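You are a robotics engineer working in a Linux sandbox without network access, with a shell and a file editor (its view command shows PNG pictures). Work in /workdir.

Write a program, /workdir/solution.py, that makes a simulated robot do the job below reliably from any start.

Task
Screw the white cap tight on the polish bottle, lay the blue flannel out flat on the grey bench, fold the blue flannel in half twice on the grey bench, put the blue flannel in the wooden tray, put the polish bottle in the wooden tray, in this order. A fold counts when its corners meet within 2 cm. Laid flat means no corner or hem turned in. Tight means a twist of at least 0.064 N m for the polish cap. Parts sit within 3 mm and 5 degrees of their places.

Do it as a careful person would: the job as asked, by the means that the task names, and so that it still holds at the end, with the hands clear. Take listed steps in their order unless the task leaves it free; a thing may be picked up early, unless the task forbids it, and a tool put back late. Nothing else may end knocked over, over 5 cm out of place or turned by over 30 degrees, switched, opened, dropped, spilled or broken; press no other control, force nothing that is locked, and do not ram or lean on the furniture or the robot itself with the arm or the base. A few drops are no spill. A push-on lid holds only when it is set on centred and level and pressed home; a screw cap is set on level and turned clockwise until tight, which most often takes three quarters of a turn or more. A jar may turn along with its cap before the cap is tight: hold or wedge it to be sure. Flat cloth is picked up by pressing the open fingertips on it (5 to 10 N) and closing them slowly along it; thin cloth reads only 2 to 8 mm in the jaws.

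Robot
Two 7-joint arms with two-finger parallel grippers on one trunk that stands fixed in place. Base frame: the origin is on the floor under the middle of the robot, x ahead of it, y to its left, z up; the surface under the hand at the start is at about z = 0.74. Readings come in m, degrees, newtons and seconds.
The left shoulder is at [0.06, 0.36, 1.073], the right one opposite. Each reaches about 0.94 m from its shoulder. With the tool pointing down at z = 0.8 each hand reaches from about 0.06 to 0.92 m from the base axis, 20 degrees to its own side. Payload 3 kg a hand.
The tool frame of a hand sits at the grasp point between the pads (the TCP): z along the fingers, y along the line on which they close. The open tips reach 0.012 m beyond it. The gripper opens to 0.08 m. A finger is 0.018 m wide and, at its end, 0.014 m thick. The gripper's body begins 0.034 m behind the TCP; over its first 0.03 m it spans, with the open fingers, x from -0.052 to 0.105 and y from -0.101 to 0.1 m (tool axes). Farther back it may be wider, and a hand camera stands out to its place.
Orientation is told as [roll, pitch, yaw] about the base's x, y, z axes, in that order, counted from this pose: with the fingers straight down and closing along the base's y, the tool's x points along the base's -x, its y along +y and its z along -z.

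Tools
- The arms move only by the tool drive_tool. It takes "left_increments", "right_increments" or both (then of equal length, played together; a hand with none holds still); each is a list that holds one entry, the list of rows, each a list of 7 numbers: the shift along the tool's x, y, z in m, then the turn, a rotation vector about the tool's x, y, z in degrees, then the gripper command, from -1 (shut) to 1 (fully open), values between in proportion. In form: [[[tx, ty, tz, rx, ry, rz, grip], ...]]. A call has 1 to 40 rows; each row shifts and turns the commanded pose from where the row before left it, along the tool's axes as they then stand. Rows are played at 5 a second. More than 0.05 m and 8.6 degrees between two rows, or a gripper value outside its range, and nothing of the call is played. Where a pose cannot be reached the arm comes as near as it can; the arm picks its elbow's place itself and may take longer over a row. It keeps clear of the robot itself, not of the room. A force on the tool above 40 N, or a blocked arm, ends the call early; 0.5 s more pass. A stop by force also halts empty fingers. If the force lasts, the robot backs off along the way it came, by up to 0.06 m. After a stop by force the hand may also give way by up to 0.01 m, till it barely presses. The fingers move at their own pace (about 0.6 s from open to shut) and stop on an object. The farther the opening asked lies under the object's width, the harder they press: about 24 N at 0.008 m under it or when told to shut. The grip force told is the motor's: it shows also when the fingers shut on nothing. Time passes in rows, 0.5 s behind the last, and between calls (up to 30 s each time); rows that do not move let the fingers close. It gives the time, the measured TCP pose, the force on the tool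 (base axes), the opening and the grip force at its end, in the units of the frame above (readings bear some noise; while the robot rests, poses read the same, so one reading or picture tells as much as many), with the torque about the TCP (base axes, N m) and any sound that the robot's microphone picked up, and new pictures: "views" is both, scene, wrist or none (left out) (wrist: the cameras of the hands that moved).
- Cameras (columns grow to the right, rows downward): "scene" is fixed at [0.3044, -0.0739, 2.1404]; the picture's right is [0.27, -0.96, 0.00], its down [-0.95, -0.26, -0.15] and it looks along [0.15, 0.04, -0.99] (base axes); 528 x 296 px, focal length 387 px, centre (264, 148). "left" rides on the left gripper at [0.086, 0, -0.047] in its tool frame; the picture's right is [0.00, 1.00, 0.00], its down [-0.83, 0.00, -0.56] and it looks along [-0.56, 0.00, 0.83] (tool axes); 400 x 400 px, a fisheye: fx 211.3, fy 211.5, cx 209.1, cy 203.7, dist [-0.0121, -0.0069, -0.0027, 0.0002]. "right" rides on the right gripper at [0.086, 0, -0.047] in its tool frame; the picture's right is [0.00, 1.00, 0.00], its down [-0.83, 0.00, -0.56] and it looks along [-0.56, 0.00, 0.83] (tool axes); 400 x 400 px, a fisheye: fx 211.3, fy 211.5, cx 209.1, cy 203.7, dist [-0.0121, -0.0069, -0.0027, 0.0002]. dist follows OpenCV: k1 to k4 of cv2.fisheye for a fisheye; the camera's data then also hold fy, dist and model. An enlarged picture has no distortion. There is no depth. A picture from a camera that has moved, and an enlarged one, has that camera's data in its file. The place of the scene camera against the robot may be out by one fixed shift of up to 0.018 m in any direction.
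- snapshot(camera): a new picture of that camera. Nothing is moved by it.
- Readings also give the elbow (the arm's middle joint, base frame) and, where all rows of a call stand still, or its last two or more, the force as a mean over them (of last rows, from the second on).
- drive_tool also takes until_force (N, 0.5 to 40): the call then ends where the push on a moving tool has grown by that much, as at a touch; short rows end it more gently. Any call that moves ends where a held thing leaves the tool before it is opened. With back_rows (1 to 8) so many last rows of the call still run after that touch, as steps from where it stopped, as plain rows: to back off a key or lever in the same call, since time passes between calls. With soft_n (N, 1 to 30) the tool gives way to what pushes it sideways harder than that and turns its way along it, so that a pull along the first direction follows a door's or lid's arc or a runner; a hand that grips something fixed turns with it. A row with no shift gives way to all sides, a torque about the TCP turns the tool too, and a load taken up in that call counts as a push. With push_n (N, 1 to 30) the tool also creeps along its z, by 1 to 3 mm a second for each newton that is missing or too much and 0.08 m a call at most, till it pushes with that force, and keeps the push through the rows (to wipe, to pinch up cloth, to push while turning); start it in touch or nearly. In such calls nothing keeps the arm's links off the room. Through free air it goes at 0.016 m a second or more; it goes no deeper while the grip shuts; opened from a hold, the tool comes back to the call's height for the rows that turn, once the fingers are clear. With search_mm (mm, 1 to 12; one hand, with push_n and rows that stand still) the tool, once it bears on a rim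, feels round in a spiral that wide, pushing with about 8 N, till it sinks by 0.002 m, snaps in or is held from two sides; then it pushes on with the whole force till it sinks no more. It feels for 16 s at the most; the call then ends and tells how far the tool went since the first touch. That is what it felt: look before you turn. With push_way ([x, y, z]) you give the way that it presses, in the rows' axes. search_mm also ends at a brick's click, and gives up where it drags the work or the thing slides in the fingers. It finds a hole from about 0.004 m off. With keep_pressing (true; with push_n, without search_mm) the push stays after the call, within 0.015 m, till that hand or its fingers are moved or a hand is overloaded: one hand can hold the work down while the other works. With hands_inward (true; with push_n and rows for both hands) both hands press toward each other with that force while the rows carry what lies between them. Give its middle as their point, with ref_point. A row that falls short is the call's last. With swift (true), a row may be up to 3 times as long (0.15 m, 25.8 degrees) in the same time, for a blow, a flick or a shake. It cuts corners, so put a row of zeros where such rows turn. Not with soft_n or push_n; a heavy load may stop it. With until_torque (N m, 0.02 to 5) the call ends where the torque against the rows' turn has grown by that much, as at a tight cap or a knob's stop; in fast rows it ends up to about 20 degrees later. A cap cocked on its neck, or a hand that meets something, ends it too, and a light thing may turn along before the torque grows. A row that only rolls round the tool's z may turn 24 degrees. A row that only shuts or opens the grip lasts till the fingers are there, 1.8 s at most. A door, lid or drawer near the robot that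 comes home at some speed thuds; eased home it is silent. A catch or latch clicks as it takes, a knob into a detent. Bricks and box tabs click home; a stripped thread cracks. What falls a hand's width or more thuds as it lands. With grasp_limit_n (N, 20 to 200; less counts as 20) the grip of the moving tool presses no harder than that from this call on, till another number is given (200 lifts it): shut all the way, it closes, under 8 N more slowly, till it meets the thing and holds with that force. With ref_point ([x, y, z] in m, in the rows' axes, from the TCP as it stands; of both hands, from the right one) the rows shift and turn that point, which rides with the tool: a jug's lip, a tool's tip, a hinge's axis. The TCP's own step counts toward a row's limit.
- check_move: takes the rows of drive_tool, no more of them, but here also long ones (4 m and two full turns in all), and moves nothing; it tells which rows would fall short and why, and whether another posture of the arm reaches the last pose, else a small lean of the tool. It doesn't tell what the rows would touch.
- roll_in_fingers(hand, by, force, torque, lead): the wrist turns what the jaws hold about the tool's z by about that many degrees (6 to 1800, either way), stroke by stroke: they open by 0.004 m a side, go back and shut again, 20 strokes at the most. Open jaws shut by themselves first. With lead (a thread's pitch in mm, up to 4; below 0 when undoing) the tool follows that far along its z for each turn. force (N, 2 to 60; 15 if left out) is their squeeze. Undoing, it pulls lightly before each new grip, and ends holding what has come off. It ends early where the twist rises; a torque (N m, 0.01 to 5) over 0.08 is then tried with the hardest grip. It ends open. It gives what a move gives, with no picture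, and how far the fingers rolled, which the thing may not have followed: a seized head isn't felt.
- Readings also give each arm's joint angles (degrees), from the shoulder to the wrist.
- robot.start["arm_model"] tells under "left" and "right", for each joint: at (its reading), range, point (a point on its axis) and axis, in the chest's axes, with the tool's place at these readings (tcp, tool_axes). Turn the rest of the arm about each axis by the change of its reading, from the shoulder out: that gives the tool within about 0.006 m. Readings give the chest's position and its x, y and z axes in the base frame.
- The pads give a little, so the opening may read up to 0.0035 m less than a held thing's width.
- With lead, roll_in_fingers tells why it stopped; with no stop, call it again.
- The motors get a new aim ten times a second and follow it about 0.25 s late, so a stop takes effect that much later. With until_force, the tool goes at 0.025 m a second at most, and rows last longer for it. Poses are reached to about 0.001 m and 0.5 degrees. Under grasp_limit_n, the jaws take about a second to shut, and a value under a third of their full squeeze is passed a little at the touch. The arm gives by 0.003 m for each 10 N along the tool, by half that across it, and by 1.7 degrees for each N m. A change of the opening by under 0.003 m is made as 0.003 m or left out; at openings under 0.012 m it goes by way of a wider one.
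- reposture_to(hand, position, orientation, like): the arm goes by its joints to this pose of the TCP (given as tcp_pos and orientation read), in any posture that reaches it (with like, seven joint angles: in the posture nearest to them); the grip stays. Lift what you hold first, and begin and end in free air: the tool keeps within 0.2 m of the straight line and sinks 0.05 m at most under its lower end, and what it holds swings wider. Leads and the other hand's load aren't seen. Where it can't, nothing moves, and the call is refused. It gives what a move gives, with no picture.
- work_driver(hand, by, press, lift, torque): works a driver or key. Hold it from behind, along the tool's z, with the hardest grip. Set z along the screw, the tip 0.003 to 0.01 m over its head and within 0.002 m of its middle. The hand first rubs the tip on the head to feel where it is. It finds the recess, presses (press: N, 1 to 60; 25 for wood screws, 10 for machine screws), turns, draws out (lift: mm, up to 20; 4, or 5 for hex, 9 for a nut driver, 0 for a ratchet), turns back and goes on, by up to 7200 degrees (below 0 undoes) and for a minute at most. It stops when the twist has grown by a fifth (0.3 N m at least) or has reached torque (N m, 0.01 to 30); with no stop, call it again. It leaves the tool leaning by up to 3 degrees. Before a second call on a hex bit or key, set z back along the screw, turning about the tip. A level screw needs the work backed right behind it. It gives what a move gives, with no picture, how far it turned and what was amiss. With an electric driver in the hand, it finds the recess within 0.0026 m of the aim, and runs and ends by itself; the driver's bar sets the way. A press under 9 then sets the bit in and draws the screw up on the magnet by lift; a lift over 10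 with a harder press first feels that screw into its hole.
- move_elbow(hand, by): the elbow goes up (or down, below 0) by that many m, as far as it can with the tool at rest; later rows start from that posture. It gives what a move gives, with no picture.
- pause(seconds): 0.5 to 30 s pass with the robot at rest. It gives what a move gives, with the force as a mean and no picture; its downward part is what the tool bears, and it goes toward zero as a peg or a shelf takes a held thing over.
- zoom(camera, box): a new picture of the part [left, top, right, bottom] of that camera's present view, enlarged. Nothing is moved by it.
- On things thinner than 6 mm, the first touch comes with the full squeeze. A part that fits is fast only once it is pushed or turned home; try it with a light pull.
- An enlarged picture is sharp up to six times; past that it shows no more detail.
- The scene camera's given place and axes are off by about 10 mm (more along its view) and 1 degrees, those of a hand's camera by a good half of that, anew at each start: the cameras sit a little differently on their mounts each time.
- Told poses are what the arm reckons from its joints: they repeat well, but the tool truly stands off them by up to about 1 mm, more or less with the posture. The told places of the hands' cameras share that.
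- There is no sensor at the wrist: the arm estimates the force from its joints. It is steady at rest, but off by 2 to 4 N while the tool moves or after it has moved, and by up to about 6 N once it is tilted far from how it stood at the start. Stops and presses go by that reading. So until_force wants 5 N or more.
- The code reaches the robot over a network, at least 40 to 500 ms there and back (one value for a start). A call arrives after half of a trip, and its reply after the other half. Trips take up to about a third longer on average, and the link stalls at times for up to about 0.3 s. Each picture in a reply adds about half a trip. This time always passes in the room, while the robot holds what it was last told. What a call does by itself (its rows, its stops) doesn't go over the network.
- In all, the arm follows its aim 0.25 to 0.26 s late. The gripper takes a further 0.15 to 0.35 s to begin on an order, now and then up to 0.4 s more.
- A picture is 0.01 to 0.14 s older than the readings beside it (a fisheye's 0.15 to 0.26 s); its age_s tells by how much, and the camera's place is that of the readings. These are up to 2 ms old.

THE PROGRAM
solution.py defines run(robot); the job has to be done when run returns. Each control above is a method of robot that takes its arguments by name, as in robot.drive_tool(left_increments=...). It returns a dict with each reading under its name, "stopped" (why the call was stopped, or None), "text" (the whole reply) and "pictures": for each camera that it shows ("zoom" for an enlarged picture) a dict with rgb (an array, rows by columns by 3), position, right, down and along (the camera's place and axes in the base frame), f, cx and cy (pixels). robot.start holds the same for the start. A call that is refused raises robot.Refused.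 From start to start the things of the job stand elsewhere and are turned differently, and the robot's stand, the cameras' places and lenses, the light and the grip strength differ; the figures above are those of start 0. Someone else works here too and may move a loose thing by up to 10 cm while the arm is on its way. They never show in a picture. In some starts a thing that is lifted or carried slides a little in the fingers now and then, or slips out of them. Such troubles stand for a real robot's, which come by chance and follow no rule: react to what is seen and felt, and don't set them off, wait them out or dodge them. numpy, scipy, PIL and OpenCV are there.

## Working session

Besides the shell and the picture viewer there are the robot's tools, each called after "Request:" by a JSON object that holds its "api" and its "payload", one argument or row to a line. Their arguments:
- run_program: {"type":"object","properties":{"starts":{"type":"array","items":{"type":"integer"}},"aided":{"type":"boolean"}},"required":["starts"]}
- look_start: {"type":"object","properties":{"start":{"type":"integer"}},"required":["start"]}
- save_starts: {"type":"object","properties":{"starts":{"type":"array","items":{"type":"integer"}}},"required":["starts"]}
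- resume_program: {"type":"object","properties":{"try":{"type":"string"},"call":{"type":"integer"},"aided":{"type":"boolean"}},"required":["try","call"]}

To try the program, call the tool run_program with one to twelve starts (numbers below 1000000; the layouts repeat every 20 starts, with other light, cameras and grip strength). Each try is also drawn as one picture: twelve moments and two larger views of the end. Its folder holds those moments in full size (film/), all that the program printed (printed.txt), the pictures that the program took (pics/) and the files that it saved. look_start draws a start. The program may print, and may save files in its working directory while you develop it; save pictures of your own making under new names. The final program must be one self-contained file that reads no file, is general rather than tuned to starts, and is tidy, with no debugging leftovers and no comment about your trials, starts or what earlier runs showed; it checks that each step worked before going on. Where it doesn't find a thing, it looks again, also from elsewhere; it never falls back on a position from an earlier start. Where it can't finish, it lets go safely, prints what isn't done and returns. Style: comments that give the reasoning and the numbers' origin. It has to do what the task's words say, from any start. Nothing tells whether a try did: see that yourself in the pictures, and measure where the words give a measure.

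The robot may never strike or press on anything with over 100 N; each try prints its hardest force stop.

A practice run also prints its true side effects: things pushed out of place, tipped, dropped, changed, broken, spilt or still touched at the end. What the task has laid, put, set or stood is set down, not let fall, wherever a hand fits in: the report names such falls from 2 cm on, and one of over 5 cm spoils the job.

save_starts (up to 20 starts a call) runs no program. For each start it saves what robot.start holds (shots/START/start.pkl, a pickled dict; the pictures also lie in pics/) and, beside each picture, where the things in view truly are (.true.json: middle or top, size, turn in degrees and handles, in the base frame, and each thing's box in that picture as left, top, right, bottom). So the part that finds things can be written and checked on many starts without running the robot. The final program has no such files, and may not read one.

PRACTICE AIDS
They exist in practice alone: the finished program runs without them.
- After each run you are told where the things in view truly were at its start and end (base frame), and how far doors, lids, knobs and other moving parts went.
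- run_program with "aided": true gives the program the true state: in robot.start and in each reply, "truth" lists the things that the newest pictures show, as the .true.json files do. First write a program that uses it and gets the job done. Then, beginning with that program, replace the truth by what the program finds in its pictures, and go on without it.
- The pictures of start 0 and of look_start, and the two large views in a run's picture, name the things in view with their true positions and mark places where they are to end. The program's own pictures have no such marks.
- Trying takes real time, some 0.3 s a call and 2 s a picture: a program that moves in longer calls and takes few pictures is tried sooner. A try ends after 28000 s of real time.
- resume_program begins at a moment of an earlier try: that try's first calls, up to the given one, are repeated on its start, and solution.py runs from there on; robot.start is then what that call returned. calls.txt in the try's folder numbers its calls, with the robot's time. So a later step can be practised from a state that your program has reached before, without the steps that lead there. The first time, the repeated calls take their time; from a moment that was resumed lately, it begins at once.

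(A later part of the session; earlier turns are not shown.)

Request:
{"api": "run_program", "payload": {
  "starts": [249,274,290,307,324,353,378,392,403,437,456,465],
  "aided": true
}}

```text
start 249: the program crashed; ended at 11 s after 6 calls; force stops 0; side effects: none; picture: runs/032_start249/film.png
truly, at the start (base frame, m): polish bottle middle [0.487, 0.132, 0.792], turned -23.0 degrees; polish cap middle [0.476, 0.044, 0.748], turned -137.0 degrees; blue flannel middle [0.569, -0.316, 0.759], its own corners [[0.478, -0.305, 0.741], [0.571, -0.332, 0.741], [0.723, -0.343, 0.741], [0.52, -0.197, 0.744]], 30% lying open; grey bench top [0.795, 0.168, 0.74], turned -90.0 degrees; care tray top [0.721, 0.029, 0.745], turned -92.0 degrees; white power plug middle [0.513, 0.231, 0.745], turned -168.0 degrees; black power plug middle [0.563, 0.238, 0.745], turned -170.0 degrees; orange patch plug middle [0.463, 0.272, 0.746], turned -160.0 degrees; white power lead middle [0.513, 0.34, 0.742]; blue patch plug middle [0.413, 0.355, 0.746], turned -162.0 degrees; orange patch lead middle [0.463, 0.375, 0.743]; wooden tray middle [0.721, 0.029, 0.752], turned -92.0 degrees; black power lead middle [0.563, 0.39, 0.742]
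truly, at the end (base frame, m): polish bottle middle [0.487, 0.132, 0.792], turned -23.0 degrees; polish cap middle [0.476, 0.044, 0.748], turned -137.0 degrees; blue flannel middle [0.569, -0.316, 0.759], its own corners [[0.478, -0.305, 0.741], [0.571, -0.332, 0.741], [0.723, -0.343, 0.741], [0.52, -0.197, 0.744]], 30% lying open; grey bench top [0.795, 0.168, 0.74], turned -90.0 degrees; care tray top [0.721, 0.029, 0.745], turned -92.0 degrees; white power plug middle [0.513, 0.231, 0.745], turned -168.0 degrees; orange patch plug middle [0.463, 0.272, 0.746], turned -160.0 degrees; black power plug middle [0.563, 0.238, 0.745], turned -170.0 degrees; white power lead middle [0.513, 0.34, 0.742]; blue patch plug middle [0.413, 0.355, 0.746], turned -162.0 degrees; orange patch lead middle [0.463, 0.375, 0.743]; black power lead middle [0.563, 0.39, 0.742]
Traceback (most recent call last):
  File "solution.py", line 1093, in run
    V.update(drag=[0.04,0.08][v%2],off=0.0,span2=[0.045,0.035,0.045][v//2%3],lean=[28,28,34][v//2%3],tilt=6.5,zt=[0.818,0.828][v//6])
    ^
NameError: name 'V' is not defined. Did you mean: 'v'?

start 274: the program crashed; ended at 13 s after 6 calls; force stops 0; side effects: none; picture: runs/032_start274/film.png
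truly, at the start (base frame, m): polish bottle middle [0.339, -0.012, 0.792], turned -171.0 degrees; polish cap middle [0.35, 0.172, 0.748], turned 135.0 degrees; blue flannel middle [0.538, -0.293, 0.763], its own corners [[0.432, -0.298, 0.742], [0.521, -0.297, 0.741], [0.703, -0.276, 0.741], [0.468, -0.177, 0.741]], 30% lying open; grey bench top [0.695, 0.168, 0.74], turned -90.0 degrees; care tray top [0.559, 0.051, 0.745], turned -82.0 degrees; black power plug middle [0.463, 0.238, 0.745], turned -170.0 degrees; wooden tray middle [0.559, 0.051, 0.752], turned -82.0 degrees; white power plug middle [0.413, 0.231, 0.745], turned -168.0 degrees; white power lead middle [0.413, 0.34, 0.742]; orange patch plug middle [0.363, 0.272, 0.746], turned -160.0 degrees; black power lead middle [0.463, 0.39, 0.742]; orange patch lead middle [0.363, 0.375, 0.743]; white power plug middle [0.413, 0.449, 0.745], turned -167.0 degrees; blue patch plug middle [0.313, 0.355, 0.746], turned -162.0 degrees; pedalboard middle [0.606, 0.535, 0.78], turned -90.0 degrees; orange patch plug middle [0.363, 0.478, 0.746], turned -160.0 degrees
truly, at the end (base frame, m): polish bottle middle [0.339, -0.012, 0.792], turned -171.0 degrees; polish cap middle [0.35, 0.172, 0.748], turned 135.0 degrees; blue flannel middle [0.538, -0.293, 0.763], its own corners [[0.432, -0.298, 0.742], [0.521, -0.297, 0.741], [0.703, -0.276, 0.741], [0.468, -0.177, 0.741]], 30% lying open; grey bench top [0.695, 0.168, 0.74], turned -90.0 degrees; care tray top [0.559, 0.051, 0.745], turned -82.0 degrees; white power plug middle [0.413, 0.231, 0.745], turned -168.0 degrees; black power plug middle [0.463, 0.238, 0.745], turned -170.0 degrees; orange patch plug middle [0.363, 0.272, 0.746], turned -160.0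 degrees; wooden tray middle [0.559, 0.051, 0.752], turned -82.0 degrees; white power lead middle [0.413, 0.34, 0.742]; orange patch lead middle [0.363, 0.375, 0.743]; black power lead middle [0.463, 0.39, 0.742]; blue patch plug middle [0.313, 0.355, 0.746], turned -162.0 degrees
Traceback (most recent call last):
  File "solution.py", line 1093, in run
    V.update(drag=[0.04,0.08][v%2],off=0.0,span2=[0.045,0.035,0.045][v//2%3],lean=[28,28,34][v//2%3],tilt=6.5,zt=[0.818,0.828][v//6])
    ^
NameError: name 'V' is not defined. Did you mean: 'v'?

start 290: the program crashed; ended at 12 s after 6 calls; force stops 0; side effects: none; picture: runs/032_start290/film.png
truly, at the start (base frame, m): polish bottle middle [0.317, 0.033, 0.792], turned -2.0 degrees; polish cap middle [0.322, -0.068, 0.748], turned -65.0 degrees; blue flannel middle [0.526, -0.468, 0.763], its own corners [[0.434, -0.427, 0.75], [0.52, -0.465, 0.741], [0.678, -0.508, 0.741], [0.493, -0.341, 0.741]], 29% lying open; grey bench top [0.695, 0.068, 0.74], turned -90.0 degrees; care tray top [0.544, -0.04, 0.745], turned -93.0 degrees; white power plug middle [0.413, 0.131, 0.745], turned -168.0 degrees; black power plug middle [0.463, 0.138, 0.745], turned -170.0 degrees; orange patch plug middle [0.363, 0.172, 0.746], turned -160.0 degrees; wooden tray middle [0.544, -0.04, 0.752], turned -93.0 degrees; white power lead middle [0.413, 0.24, 0.742]; blue patch plug middle [0.313, 0.255, 0.746], turned -162.0 degrees; orange patch lead middle [0.363, 0.275, 0.743]; black power lead middle [0.463, 0.29, 0.742]
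truly, at the end (base frame, m): polish bottle middle [0.317, 0.033, 0.792], turned -2.0 degrees; polish cap middle [0.322, -0.068, 0.748], turned -65.0 degrees; blue flannel middle [0.526, -0.468, 0.763], its own corners [[0.434, -0.427, 0.75], [0.52, -0.465, 0.741], [0.678, -0.508, 0.741], [0.493, -0.341, 0.741]], 29% lying open; grey bench top [0.695, 0.068, 0.74], turned -90.0 degrees; care tray top [0.544, -0.04, 0.745], turned -93.0 degrees; black power plug middle [0.463, 0.138, 0.745], turned -170.0 degrees; white power plug middle [0.413, 0.131, 0.745], turned -168.0 degrees; orange patch plug middle [0.363, 0.172, 0.746], turned -160.0 degrees; white power lead middle [0.413, 0.24, 0.742]; black power lead middle [0.463, 0.29, 0.742]; orange patch lead middle [0.363, 0.275, 0.743]; blue patch plug middle [0.313, 0.255, 0.746], turned -162.0 degrees; white power plug middle [0.413, 0.349, 0.745], turned -167.0 degrees; wooden tray middle [0.544, -0.04, 0.752], turned -93.0 degrees; orange patch plug middle [0.363, 0.378, 0.746], turned -160.0 degrees; black power plug middle [0.413, 0.428, 0.745], turned -170.0 degrees
Traceback (most recent call last):
  File "solution.py", line 1093, in run
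    V.update(drag=[0.04,0.08][v%2],off=0.0,span2=[0.045,0.035,0.045][v//2%3],lean=[28,28,34][v//2%3],tilt=6.5,zt=[0.818,0.828][v//6])
    ^
NameError: name 'V' is not defined. Did you mean: 'v'?

start 307: the program crashed; ended at 12 s after 6 calls; force stops 0; side effects: none; picture: runs/032_start307/film.png
truly, at the start (base frame, m): polish bottle middle [0.481, -0.01, 0.792], turned -101.0 degrees; polish cap middle [0.36, 0.113, 0.748], turned 0.0 degrees; blue flannel middle [0.601, -0.403, 0.761], its own corners [[0.482, -0.393, 0.741], [0.585, -0.449, 0.741], [0.736, -0.438, 0.741], [0.574, -0.265, 0.741]], 28% lying open; grey bench top [0.745, 0.118, 0.74], turned -90.0 degrees; care tray top [0.717, 0.012, 0.745], turned -79.0 degrees; black power plug middle [0.513, 0.188, 0.745], turned -170.0 degrees; white power plug middle [0.463, 0.181, 0.745], turned -168.0 degrees; orange patch plug middle [0.413, 0.222, 0.746], turned -160.0 degrees; white power lead middle [0.463, 0.29, 0.742]; black power lead middle [0.513, 0.34, 0.742]; orange patch lead middle [0.413, 0.325, 0.743]; blue patch plug middle [0.363, 0.305, 0.746], turned -162.0 degrees; wooden tray middle [0.717, 0.012, 0.752], turned -79.0 degrees; white power plug middle [0.463, 0.399, 0.745], turned -167.0 degrees; orange patch plug middle [0.413, 0.428, 0.746], turned -160.0 degrees
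truly, at the end (base frame, m): polish bottle middle [0.481, -0.01, 0.792], turned -101.0 degrees; polish cap middle [0.36, 0.113, 0.748], turned 0.0 degrees; blue flannel middle [0.601, -0.403, 0.761], its own corners [[0.482, -0.393, 0.741], [0.585, -0.449, 0.741], [0.736, -0.438, 0.741], [0.574, -0.265, 0.741]], 28% lying open; grey bench top [0.745, 0.118, 0.74], turned -90.0 degrees; care tray top [0.717, 0.012, 0.745], turned -79.0 degrees; white power plug middle [0.463, 0.181, 0.745], turned -168.0 degrees; orange patch plug middle [0.413, 0.222, 0.746], turned -160.0 degrees; black power plug middle [0.513, 0.188, 0.745], turned -170.0 degrees; white power lead middle [0.463, 0.29, 0.742]; blue patch plug middle [0.363, 0.305, 0.746], turned -162.0 degrees; orange patch lead middle [0.413, 0.325, 0.743]; black power lead middle [0.513, 0.34, 0.742]; white power plug middle [0.463, 0.399, 0.745], turned -167.0 degrees; orange patch plug middle [0.413, 0.428, 0.746], turned -160.0 degrees
Traceback (most recent call last):
  File "solution.py", line 1093, in run
    V.update(drag=[0.04,0.08][v%2],off=0.0,span2=[0.045,0.035,0.045][v//2%3],lean=[28,28,34][v//2%3],tilt=6.5,zt=[0.818,0.828][v//6])
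    ^
NameError: name 'V' is not defined. Did you mean: 'v'?

start 324: the program crashed; ended at 10 s after 6 calls; force stops 0; side effects: none; picture: runs/032_start324/film.png
truly, at the start (base frame, m): polish bottle middle [0.369, -0.093, 0.792], turned 57.0 degrees; polish cap middle [0.367, -0.018, 0.748], turned -88.0 degrees; blue flannel middle [0.528, -0.339, 0.76], its own corners [[0.443, -0.304, 0.741], [0.52, -0.339, 0.741], [0.641, -0.416, 0.741], [0.529, -0.196, 0.742]], 27% lying open; grey bench top [0.745, 0.118, 0.74], turned -90.0 degrees; care tray top [0.617, -0.018, 0.745], turned -87.0 degrees; black power plug middle [0.513, 0.188, 0.745], turned -170.0 degrees; white power plug middle [0.463, 0.181, 0.745], turned -168.0 degrees; wooden tray middle [0.617, -0.018, 0.752], turned -87.0 degrees; orange patch plug middle [0.413, 0.222, 0.746], turned -160.0 degrees; white power lead middle [0.463, 0.29, 0.742]; black power lead middle [0.513, 0.34, 0.742]; orange patch lead middle [0.413, 0.325, 0.743]
truly, at the end (base frame, m): polish bottle middle [0.369, -0.093, 0.792], turned 57.0 degrees; polish cap middle [0.367, -0.018, 0.748], turned -88.0 degrees; blue flannel middle [0.528, -0.339, 0.76], its own corners [[0.443, -0.304, 0.741], [0.52, -0.339, 0.741], [0.641, -0.416, 0.741], [0.529, -0.196, 0.742]], 27% lying open; grey bench top [0.745, 0.118, 0.74], turned -90.0 degrees; care tray top [0.617, -0.018, 0.745], turned -87.0 degrees; white power plug middle [0.463, 0.181, 0.745], turned -168.0 degrees; orange patch plug middle [0.413, 0.222, 0.746], turned -160.0 degrees; black power plug middle [0.513, 0.188, 0.745], turned -170.0 degrees; white power lead middle [0.463, 0.29, 0.742]; blue patch plug middle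 [0.363, 0.305, 0.746], turned -162.0 degrees; orange patch lead middle [0.413, 0.325, 0.743]; black power lead middle [0.513, 0.34, 0.742]; wooden tray middle [0.617, -0.018, 0.752], turned -87.0 degrees; white power plug middle [0.463, 0.399, 0.745], turned -167.0 degrees; orange patch plug middle [0.413, 0.428, 0.746], turned -160.0 degrees
Traceback (most recent call last):
  File "solution.py", line 1093, in run
    V.update(drag=[0.04,0.08][v%2],off=0.0,span2=[0.045,0.035,0.045][v//2%3],lean=[28,28,34][v//2%3],tilt=6.5,zt=[0.818,0.828][v//6])
    ^
NameError: name 'V' is not defined. Did you mean: 'v'?

start 353: the program crashed; ended at 12 s after 6 calls; force stops 0; side effects: none; picture: runs/032_start353/film.png
truly, at the start (base frame, m): polish bottle middle [0.458, 0.246, 0.792], turned 60.0 degrees; polish cap middle [0.438, -0.029, 0.748], turned 97.0 degrees; blue flannel middle [0.611, -0.255, 0.762], its own corners [[0.509, -0.25, 0.741], [0.598, -0.299, 0.741], [0.744, -0.275, 0.742], [0.568, -0.139, 0.742]], 26% lying open; grey bench top [0.845, 0.218, 0.74], turned -90.0 degrees; care tray top [0.723, 0.083, 0.745], turned -85.0 degrees; black power plug middle [0.613, 0.288, 0.745], turned -170.0 degrees; white power plug middle [0.563, 0.281, 0.745], turned -168.0 degrees; orange patch plug middle [0.513, 0.322, 0.746], turned -160.0 degrees; white power lead middle [0.563, 0.39, 0.742]; black power lead middle [0.613, 0.44, 0.742]; orange patch lead middle [0.513, 0.425, 0.743]; blue patch plug middle [0.463, 0.405, 0.746], turned -162.0 degrees; wooden tray middle [0.723, 0.083, 0.752], turned -85.0 degrees; white power plug middle [0.563, 0.499, 0.745], turned -167.0 degrees; orange patch plug middle [0.513, 0.528, 0.746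], turned -160.0 degrees
truly, at the end (base frame, m): polish bottle middle [0.458, 0.246, 0.792], turned 60.0 degrees; polish cap middle [0.438, -0.029, 0.748], turned 97.0 degrees; blue flannel middle [0.611, -0.255, 0.762], its own corners [[0.509, -0.25, 0.741], [0.598, -0.299, 0.741], [0.744, -0.275, 0.742], [0.568, -0.139, 0.742]], 26% lying open; grey bench top [0.845, 0.218, 0.74], turned -90.0 degrees; care tray top [0.723, 0.083, 0.745], turned -85.0 degrees; white power plug middle [0.563, 0.281, 0.745], turned -168.0 degrees; orange patch plug middle [0.513, 0.322, 0.746], turned -160.0 degrees; black power plug middle [0.613, 0.288, 0.745], turned -170.0 degrees; blue patch plug middle [0.463, 0.405, 0.746], turned -162.0 degrees; white power lead middle [0.563, 0.39, 0.742]
Traceback (most recent call last):
  File "solution.py", line 1093, in run
    V.update(drag=[0.04,0.08][v%2],off=0.0,span2=[0.045,0.035,0.045][v//2%3],lean=[28,28,34][v//2%3],tilt=6.5,zt=[0.818,0.828][v//6])
    ^
NameError: name 'V' is not defined. Did you mean: 'v'?

start 378: the program crashed; ended at 12 s after 6 calls; force stops 0; side effects: none; picture: runs/032_start378/film.png
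truly, at the start (base frame, m): polish bottle middle [0.486, 0.027, 0.792], turned 107.0 degrees; polish cap middle [0.472, 0.155, 0.748], turned -35.0 degrees; blue flannel middle [0.658, -0.278, 0.761], its own corners [[0.556, -0.258, 0.741], [0.629, -0.322, 0.745], [0.807, -0.307, 0.741], [0.613, -0.149, 0.741]], 30% lying open; grey bench top [0.795, 0.168, 0.74], turned -90.0 degrees; care tray top [0.728, 0.034, 0.745], turned -92.0 degrees; white power plug middle [0.513, 0.231, 0.745], turned -168.0 degrees; black power plug middle [0.563, 0.238, 0.745], turned -170.0 degrees; orange patch plug middle [0.463, 0.272, 0.746], turned -160.0 degrees; white power lead middle [0.513, 0.34, 0.742]; orange patch lead middle [0.463, 0.375, 0.743]; black power lead middle [0.563, 0.39, 0.742]; blue patch plug middle [0.413, 0.355, 0.746], turned -162.0 degrees; wooden tray middle [0.728, 0.034, 0.752], turned -92.0 degrees
truly, at the end (base frame, m): polish bottle middle [0.486, 0.027, 0.792], turned 107.0 degrees; polish cap middle [0.472, 0.155, 0.748], turned -35.0 degrees; blue flannel middle [0.658, -0.278, 0.761], its own corners [[0.556, -0.258, 0.741], [0.629, -0.322, 0.745], [0.807, -0.307, 0.741], [0.613, -0.149, 0.741]], 30% lying open; grey bench top [0.795, 0.168, 0.74], turned -90.0 degrees; care tray top [0.728, 0.034, 0.745], turned -92.0 degrees; white power plug middle [0.513, 0.231, 0.745], turned -168.0 degrees; orange patch plug middle [0.463, 0.272, 0.746], turned -160.0 degrees; black power plug middle [0.563, 0.238, 0.745], turned -170.0 degrees; white power lead middle [0.513, 0.34, 0.742]; blue patch plug middle [0.413, 0.355, 0.746], turned -162.0 degrees; orange patch lead middle [0.463, 0.375, 0.743]; black power lead middle [0.563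, 0.39, 0.742]
Traceback (most recent call last):
  File "solution.py", line 1093, in run
    V.update(drag=[0.04,0.08][v%2],off=0.0,span2=[0.045,0.035,0.045][v//2%3],lean=[28,28,34][v//2%3],tilt=6.5,zt=[0.818,0.828][v//6])
    ^
NameError: name 'V' is not defined. Did you mean: 'v'?

start 392: the program crashed; ended at 10 s after 6 calls; force stops 0; side effects: none; picture: runs/032_start392/film.png
truly, at the start (base frame, m): polish bottle middle [0.501, 0.05, 0.792], turned -123.0 degrees; polish cap middle [0.529, -0.101, 0.748], turned -112.0 degrees; blue flannel middle [0.675, -0.376, 0.76], its own corners [[0.578, -0.386, 0.741], [0.66, -0.435, 0.752], [0.844, -0.366, 0.741], [0.605, -0.249, 0.741]], 31% lying open; grey bench top [0.845, 0.118, 0.74], turned -90.0 degrees; care tray top [0.751, 0.013, 0.745], turned -85.0 degrees; white power plug middle [0.563, 0.181, 0.745], turned -168.0 degrees; black power plug middle [0.613, 0.188, 0.745], turned -170.0 degrees; orange patch plug middle [0.513, 0.222, 0.746], turned -160.0 degrees; white power lead middle [0.563, 0.29, 0.742]; blue patch plug middle [0.463, 0.305, 0.746], turned -162.0 degrees; orange patch lead middle [0.513, 0.325, 0.743]; wooden tray middle [0.751, 0.013, 0.752], turned -85.0 degrees; black power lead middle [0.613, 0.34, 0.742]; white power plug middle [0.563, 0.399, 0.745], turned -167.0 degrees; orange patch plug middle [0.513, 0.428, 0.746], turned -160.0 degrees
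truly, at the end (base frame, m): polish bottle middle [0.501, 0.05, 0.792], turned -123.0 degrees; polish cap middle [0.529, -0.101, 0.748], turned -112.0 degrees; blue flannel middle [0.675, -0.376, 0.76], its own corners [[0.578, -0.386, 0.741], [0.66, -0.435, 0.752], [0.844, -0.366, 0.741], [0.605, -0.249, 0.741]], 31% lying open; grey bench top [0.845, 0.118, 0.74], turned -90.0 degrees; care tray top [0.751, 0.013, 0.745], turned -85.0 degrees; orange patch plug middle [0.513, 0.222, 0.746], turned -160.0 degrees; white power plug middle [0.563, 0.181, 0.745], turned -168.0 degrees; blue patch plug middle [0.463, 0.305, 0.746], turned -162.0 degrees; black power plug middle [0.613, 0.188, 0.745], turned -170.0 degrees; white power lead middle [0.563, 0.29, 0.742]; orange patch lead middle [0.513, 0.325, 0.743]; black power lead middle [0.613, 0.34, 0.742]
Traceback (most recent call last):
  File "solution.py", line 1093, in run
    V.update(drag=[0.04,0.08][v%2],off=0.0,span2=[0.045,0.035,0.045][v//2%3],lean=[28,28,34][v//2%3],tilt=6.5,zt=[0.818,0.828][v//6])
    ^
NameError: name 'V' is not defined. Did you mean: 'v'?

start 403: the program crashed; ended at 11 s after 6 calls; force stops 0; side effects: none; picture: runs/032_start403/film.png
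truly, at the start (base frame, m): polish bottle middle [0.44, 0.304, 0.792], turned -131.0 degrees; polish cap middle [0.459, -0.03, 0.748], turned -88.0 degrees; blue flannel middle [0.628, -0.258, 0.763], its own corners [[0.536, -0.249, 0.741], [0.633, -0.281, 0.741], [0.773, -0.258, 0.741], [0.571, -0.128, 0.742]], 29% lying open; grey bench top [0.845, 0.218, 0.74], turned -90.0 degrees; care tray top [0.712, 0.104, 0.745], turned -87.0 degrees; white power plug middle [0.563, 0.281, 0.745], turned -168.0 degrees; black power plug middle [0.613, 0.288, 0.745], turned -170.0 degrees; orange patch plug middle [0.513, 0.322, 0.746], turned -160.0 degrees; white power lead middle [0.563, 0.39, 0.742]; orange patch lead middle [0.513, 0.425, 0.743]; blue patch plug middle [0.463, 0.405, 0.746], turned -162.0 degrees; black power lead middle [0.613, 0.44, 0.742]; wooden tray middle [0.712, 0.104, 0.752], turned -87.0 degrees; white power plug middle [0.563, 0.499, 0.745], turned -167.0 degrees; orange patch plug middle [0.513, 0.528, 0.746], turned -160.0 degrees; black power plug middle [0.563, 0.578, 0.745], turned -170.0 degrees
truly, at the end (base frame, m): polish bottle middle [0.44, 0.304, 0.792], turned -131.0 degrees; polish cap middle [0.459, -0.03, 0.748], turned -88.0 degrees; blue flannel middle [0.628, -0.258, 0.763], its own corners [[0.536, -0.249, 0.741], [0.633, -0.281, 0.741], [0.773, -0.258, 0.741], [0.571, -0.128, 0.742]], 29% lying open; grey bench top [0.845, 0.218, 0.74], turned -90.0 degrees; care tray top [0.712, 0.104, 0.745], turned -87.0 degrees; white power plug middle [0.563, 0.281, 0.745], turned -168.0 degrees; orange patch plug middle [0.513, 0.322, 0.746], turned -160.0 degrees; black power plug middle [0.613, 0.288, 0.745], turned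 -170.0 degrees; blue patch plug middle [0.463, 0.405, 0.746], turned -162.0 degrees; white power lead middle [0.563, 0.39, 0.742]; wooden tray middle [0.712, 0.104, 0.752], turned -87.0 degrees
Traceback (most recent call last):
  File "solution.py", line 1093, in run
    V.update(drag=[0.04,0.08][v%2],off=0.0,span2=[0.045,0.035,0.045][v//2%3],lean=[28,28,34][v//2%3],tilt=6.5,zt=[0.818,0.828][v//6])
    ^
NameError: name 'V' is not defined. Did you mean: 'v'?

start 437: the program crashed; ended at 11 s after 6 calls; force stops 0; side effects: none; picture: runs/032_start437/film.png
truly, at the start (base frame, m): polish bottle middle [0.34, 0.04, 0.792], turned -111.0 degrees; polish cap middle [0.374, -0.279, 0.748], turned -169.0 degrees; blue flannel middle [0.497, -0.388, 0.76], its own corners [[0.417, -0.354, 0.741], [0.493, -0.399, 0.741], [0.645, -0.44, 0.741], [0.486, -0.247, 0.744]], 30% lying open; grey bench top [0.695, 0.068, 0.74], turned -90.0 degrees; care tray top [0.634, -0.026, 0.745], turned -91.0 degrees; wooden tray middle [0.634, -0.026, 0.752], turned -91.0 degrees; black power plug middle [0.463, 0.138, 0.745], turned -170.0 degrees; white power plug middle [0.413, 0.131, 0.745], turned -168.0 degrees; orange patch plug middle [0.363, 0.172, 0.746], turned -160.0 degrees; white power lead middle [0.413, 0.24, 0.742]; black power lead middle [0.463, 0.29, 0.742]
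truly, at the end (base frame, m): polish bottle middle [0.34, 0.04, 0.792], turned -111.0 degrees; polish cap middle [0.374, -0.279, 0.748], turned -169.0 degrees; blue flannel middle [0.497, -0.388, 0.76], its own corners [[0.417, -0.354, 0.741], [0.493, -0.399, 0.741], [0.645, -0.44, 0.741], [0.486, -0.247, 0.744]], 30% lying open; grey bench top [0.695, 0.068, 0.74], turned -90.0 degrees; care tray top [0.634, -0.026, 0.745], turned -91.0 degrees; black power plug middle [0.463, 0.138, 0.745], turned -170.0 degrees; white power plug middle [0.413, 0.131, 0.745], turned -168.0 degrees; orange patch plug middle [0.363, 0.172, 0.746], turned -160.0 degrees; white power lead middle [0.413, 0.24, 0.742]; black power lead middle [0.463, 0.29, 0.742]; orange patch lead middle [0.363, 0.275, 0.743]; blue patch plug middle [0.313, 0.255, 0.746], turned -162.0 degrees; white power plug middle [0.413, 0.349, 0.745], turned -167.0 degrees; orange patch plug middle [0.363, 0.378, 0.746], turned -160.0 degrees; wooden tray middle [0.634, -0.026, 0.752], turned -91.0 degrees
Traceback (most recent call last):
  File "solution.py", line 1093, in run
    V.update(drag=[0.04,0.08][v%2],off=0.0,span2=[0.045,0.035,0.045][v//2%3],lean=[28,28,34][v//2%3],tilt=6.5,zt=[0.818,0.828][v//6])
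    ^
NameError: name 'V' is not defined. Did you mean: 'v'?

start 456: the program crashed; ended at 17 s after 9 calls; force stops 0; side effects: none; picture: runs/032_start456/film.png
truly, at the start (base frame, m): polish bottle middle [0.49, 0.028, 0.792], turned -33.0 degrees; polish cap middle [0.463, -0.165, 0.748], turned 167.0 degrees; blue flannel middle [0.707, -0.456, 0.761], its own corners [[0.611, -0.439, 0.741], [0.69, -0.506, 0.741], [0.854, -0.495, 0.741], [0.699, -0.363, 0.741]], 30% lying open; grey bench top [0.845, 0.018, 0.74], turned -90.0 degrees; care tray top [0.701, -0.092, 0.745], turned -92.0 degrees; orange patch plug middle [0.513, 0.122, 0.746], turned -160.0 degrees; white power plug middle [0.563, 0.081, 0.745], turned -168.0 degrees; white power lead middle [0.563, 0.19, 0.742]; black power plug middle [0.613, 0.088, 0.745], turned -170.0 degrees; orange patch lead middle [0.513, 0.225, 0.743]; blue patch plug middle [0.463, 0.205, 0.746], turned -162.0 degrees; black power lead middle [0.613, 0.24, 0.742]; white power plug middle [0.563, 0.299, 0.745], turned -167.0 degrees; orange patch plug middle [0.513, 0.328, 0.746], turned -160.0 degrees; black power plug middle [0.563, 0.378, 0.745], turned -170.0 degrees; blue patch lead middle [0.463, 0.385, 0.743]
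truly, at the end (base frame, m): polish bottle middle [0.49, 0.028, 0.792], turned -33.0 degrees; polish cap middle [0.463, -0.165, 0.748], turned 167.0 degrees; blue flannel middle [0.707, -0.456, 0.761], its own corners [[0.611, -0.439, 0.741], [0.69, -0.506, 0.741], [0.854, -0.495, 0.741], [0.699, -0.363, 0.741]], 30% lying open; grey bench top [0.845, 0.018, 0.74], turned -90.0 degrees; care tray top [0.701, -0.092, 0.745], turned -92.0 degrees; blue patch plug middle [0.463, 0.205, 0.746], turned -162.0 degrees; orange patch plug middle [0.513, 0.122, 0.746], turned -160.0 degrees; orange patch lead middle [0.513, 0.225, 0.743]; white power lead middle [0.563, 0.19, 0.742]; white power plug middle [0.563, 0.081, 0.745], turned -168.0 degrees; orange patch plug middle [0.513, 0.328, 0.746], turned -160.0 degrees; black power plug middle [0.613, 0.088, 0.745], turned -170.0 degrees; white power plug middle [0.563, 0.299, 0.745], turned -167.0 degrees; black power lead middle [0.613, 0.24, 0.742]; blue patch lead middle [0.463, 0.385, 0.743]; black power plug middle [0.563, 0.378, 0.745], turned -170.0 degrees
Traceback (most recent call last):
  File "solution.py", line 1093, in run
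    V.update(drag=[0.04,0.08][v%2],off=0.0,span2=[0.045,0.035,0.045][v//2%3],lean=[28,28,34][v//2%3],tilt=6.5,zt=[0.818,0.828][v//6])
    ^
NameError: name 'V' is not defined. Did you mean: 'v'?

start 465: the program crashed; ended at 12 s after 6 calls; force stops 0; side effects: none; picture: runs/032_start465/film.png
truly, at the start (base frame, m): polish bottle middle [0.4, 0.237, 0.792], turned 36.0 degrees; polish cap middle [0.41, 0.013, 0.748], turned 6.0 degrees; blue flannel middle [0.506, -0.22, 0.761], its own corners [[0.414, -0.228, 0.741], [0.495, -0.26, 0.741], [0.653, -0.213, 0.742], [0.443, -0.087, 0.741]], 26% lying open; grey bench top [0.695, 0.268, 0.74], turned -90.0 degrees; care tray top [0.633, 0.154, 0.745], turned -90.0 degrees; black power plug middle [0.463, 0.338, 0.745], turned -170.0 degrees; white power plug middle [0.413, 0.331, 0.745], turned -168.0 degrees; orange patch plug middle [0.363, 0.372, 0.746], turned -160.0 degrees; wooden tray middle [0.633, 0.154, 0.752], turned -90.0 degrees; white power lead middle [0.413, 0.44, 0.742]; black power lead middle [0.463, 0.49, 0.742]; orange patch lead middle [0.363, 0.475, 0.743]; blue patch plug middle [0.313, 0.455, 0.746], turned -162.0 degrees; string stock case middle [1.025, -0.225, 0.8], turned -96.0 degrees
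truly, at the end (base frame, m): polish bottle middle [0.4, 0.237, 0.792], turned 36.0 degrees; polish cap middle [0.41, 0.013, 0.748], turned 6.0 degrees; blue flannel middle [0.506, -0.22, 0.761], its own corners [[0.414, -0.228, 0.741], [0.495, -0.26, 0.741], [0.653, -0.213, 0.742], [0.443, -0.087, 0.741]], 26% lying open; grey bench top [0.695, 0.268, 0.74], turned -90.0 degrees; care tray top [0.633, 0.154, 0.745], turned -90.0 degrees; white power plug middle [0.413, 0.331, 0.745], turned -168.0 degrees; black power plug middle [0.463, 0.338, 0.745], turned -170.0 degrees; wooden tray middle [0.633, 0.154, 0.752], turned -90.0 degrees; orange patch plug middle [0.363, 0.372, 0.746], turned -160.0 degrees
Traceback (most recent call last):
  File "solution.py", line 1093, in run
    V.update(drag=[0.04,0.08][v%2],off=0.0,span2=[0.045,0.035,0.045][v//2%3],lean=[28,28,34][v//2%3],tilt=6.5,zt=[0.818,0.828][v//6])
    ^
NameError: name 'V' is not defined. Did you mean: 'v'?
```

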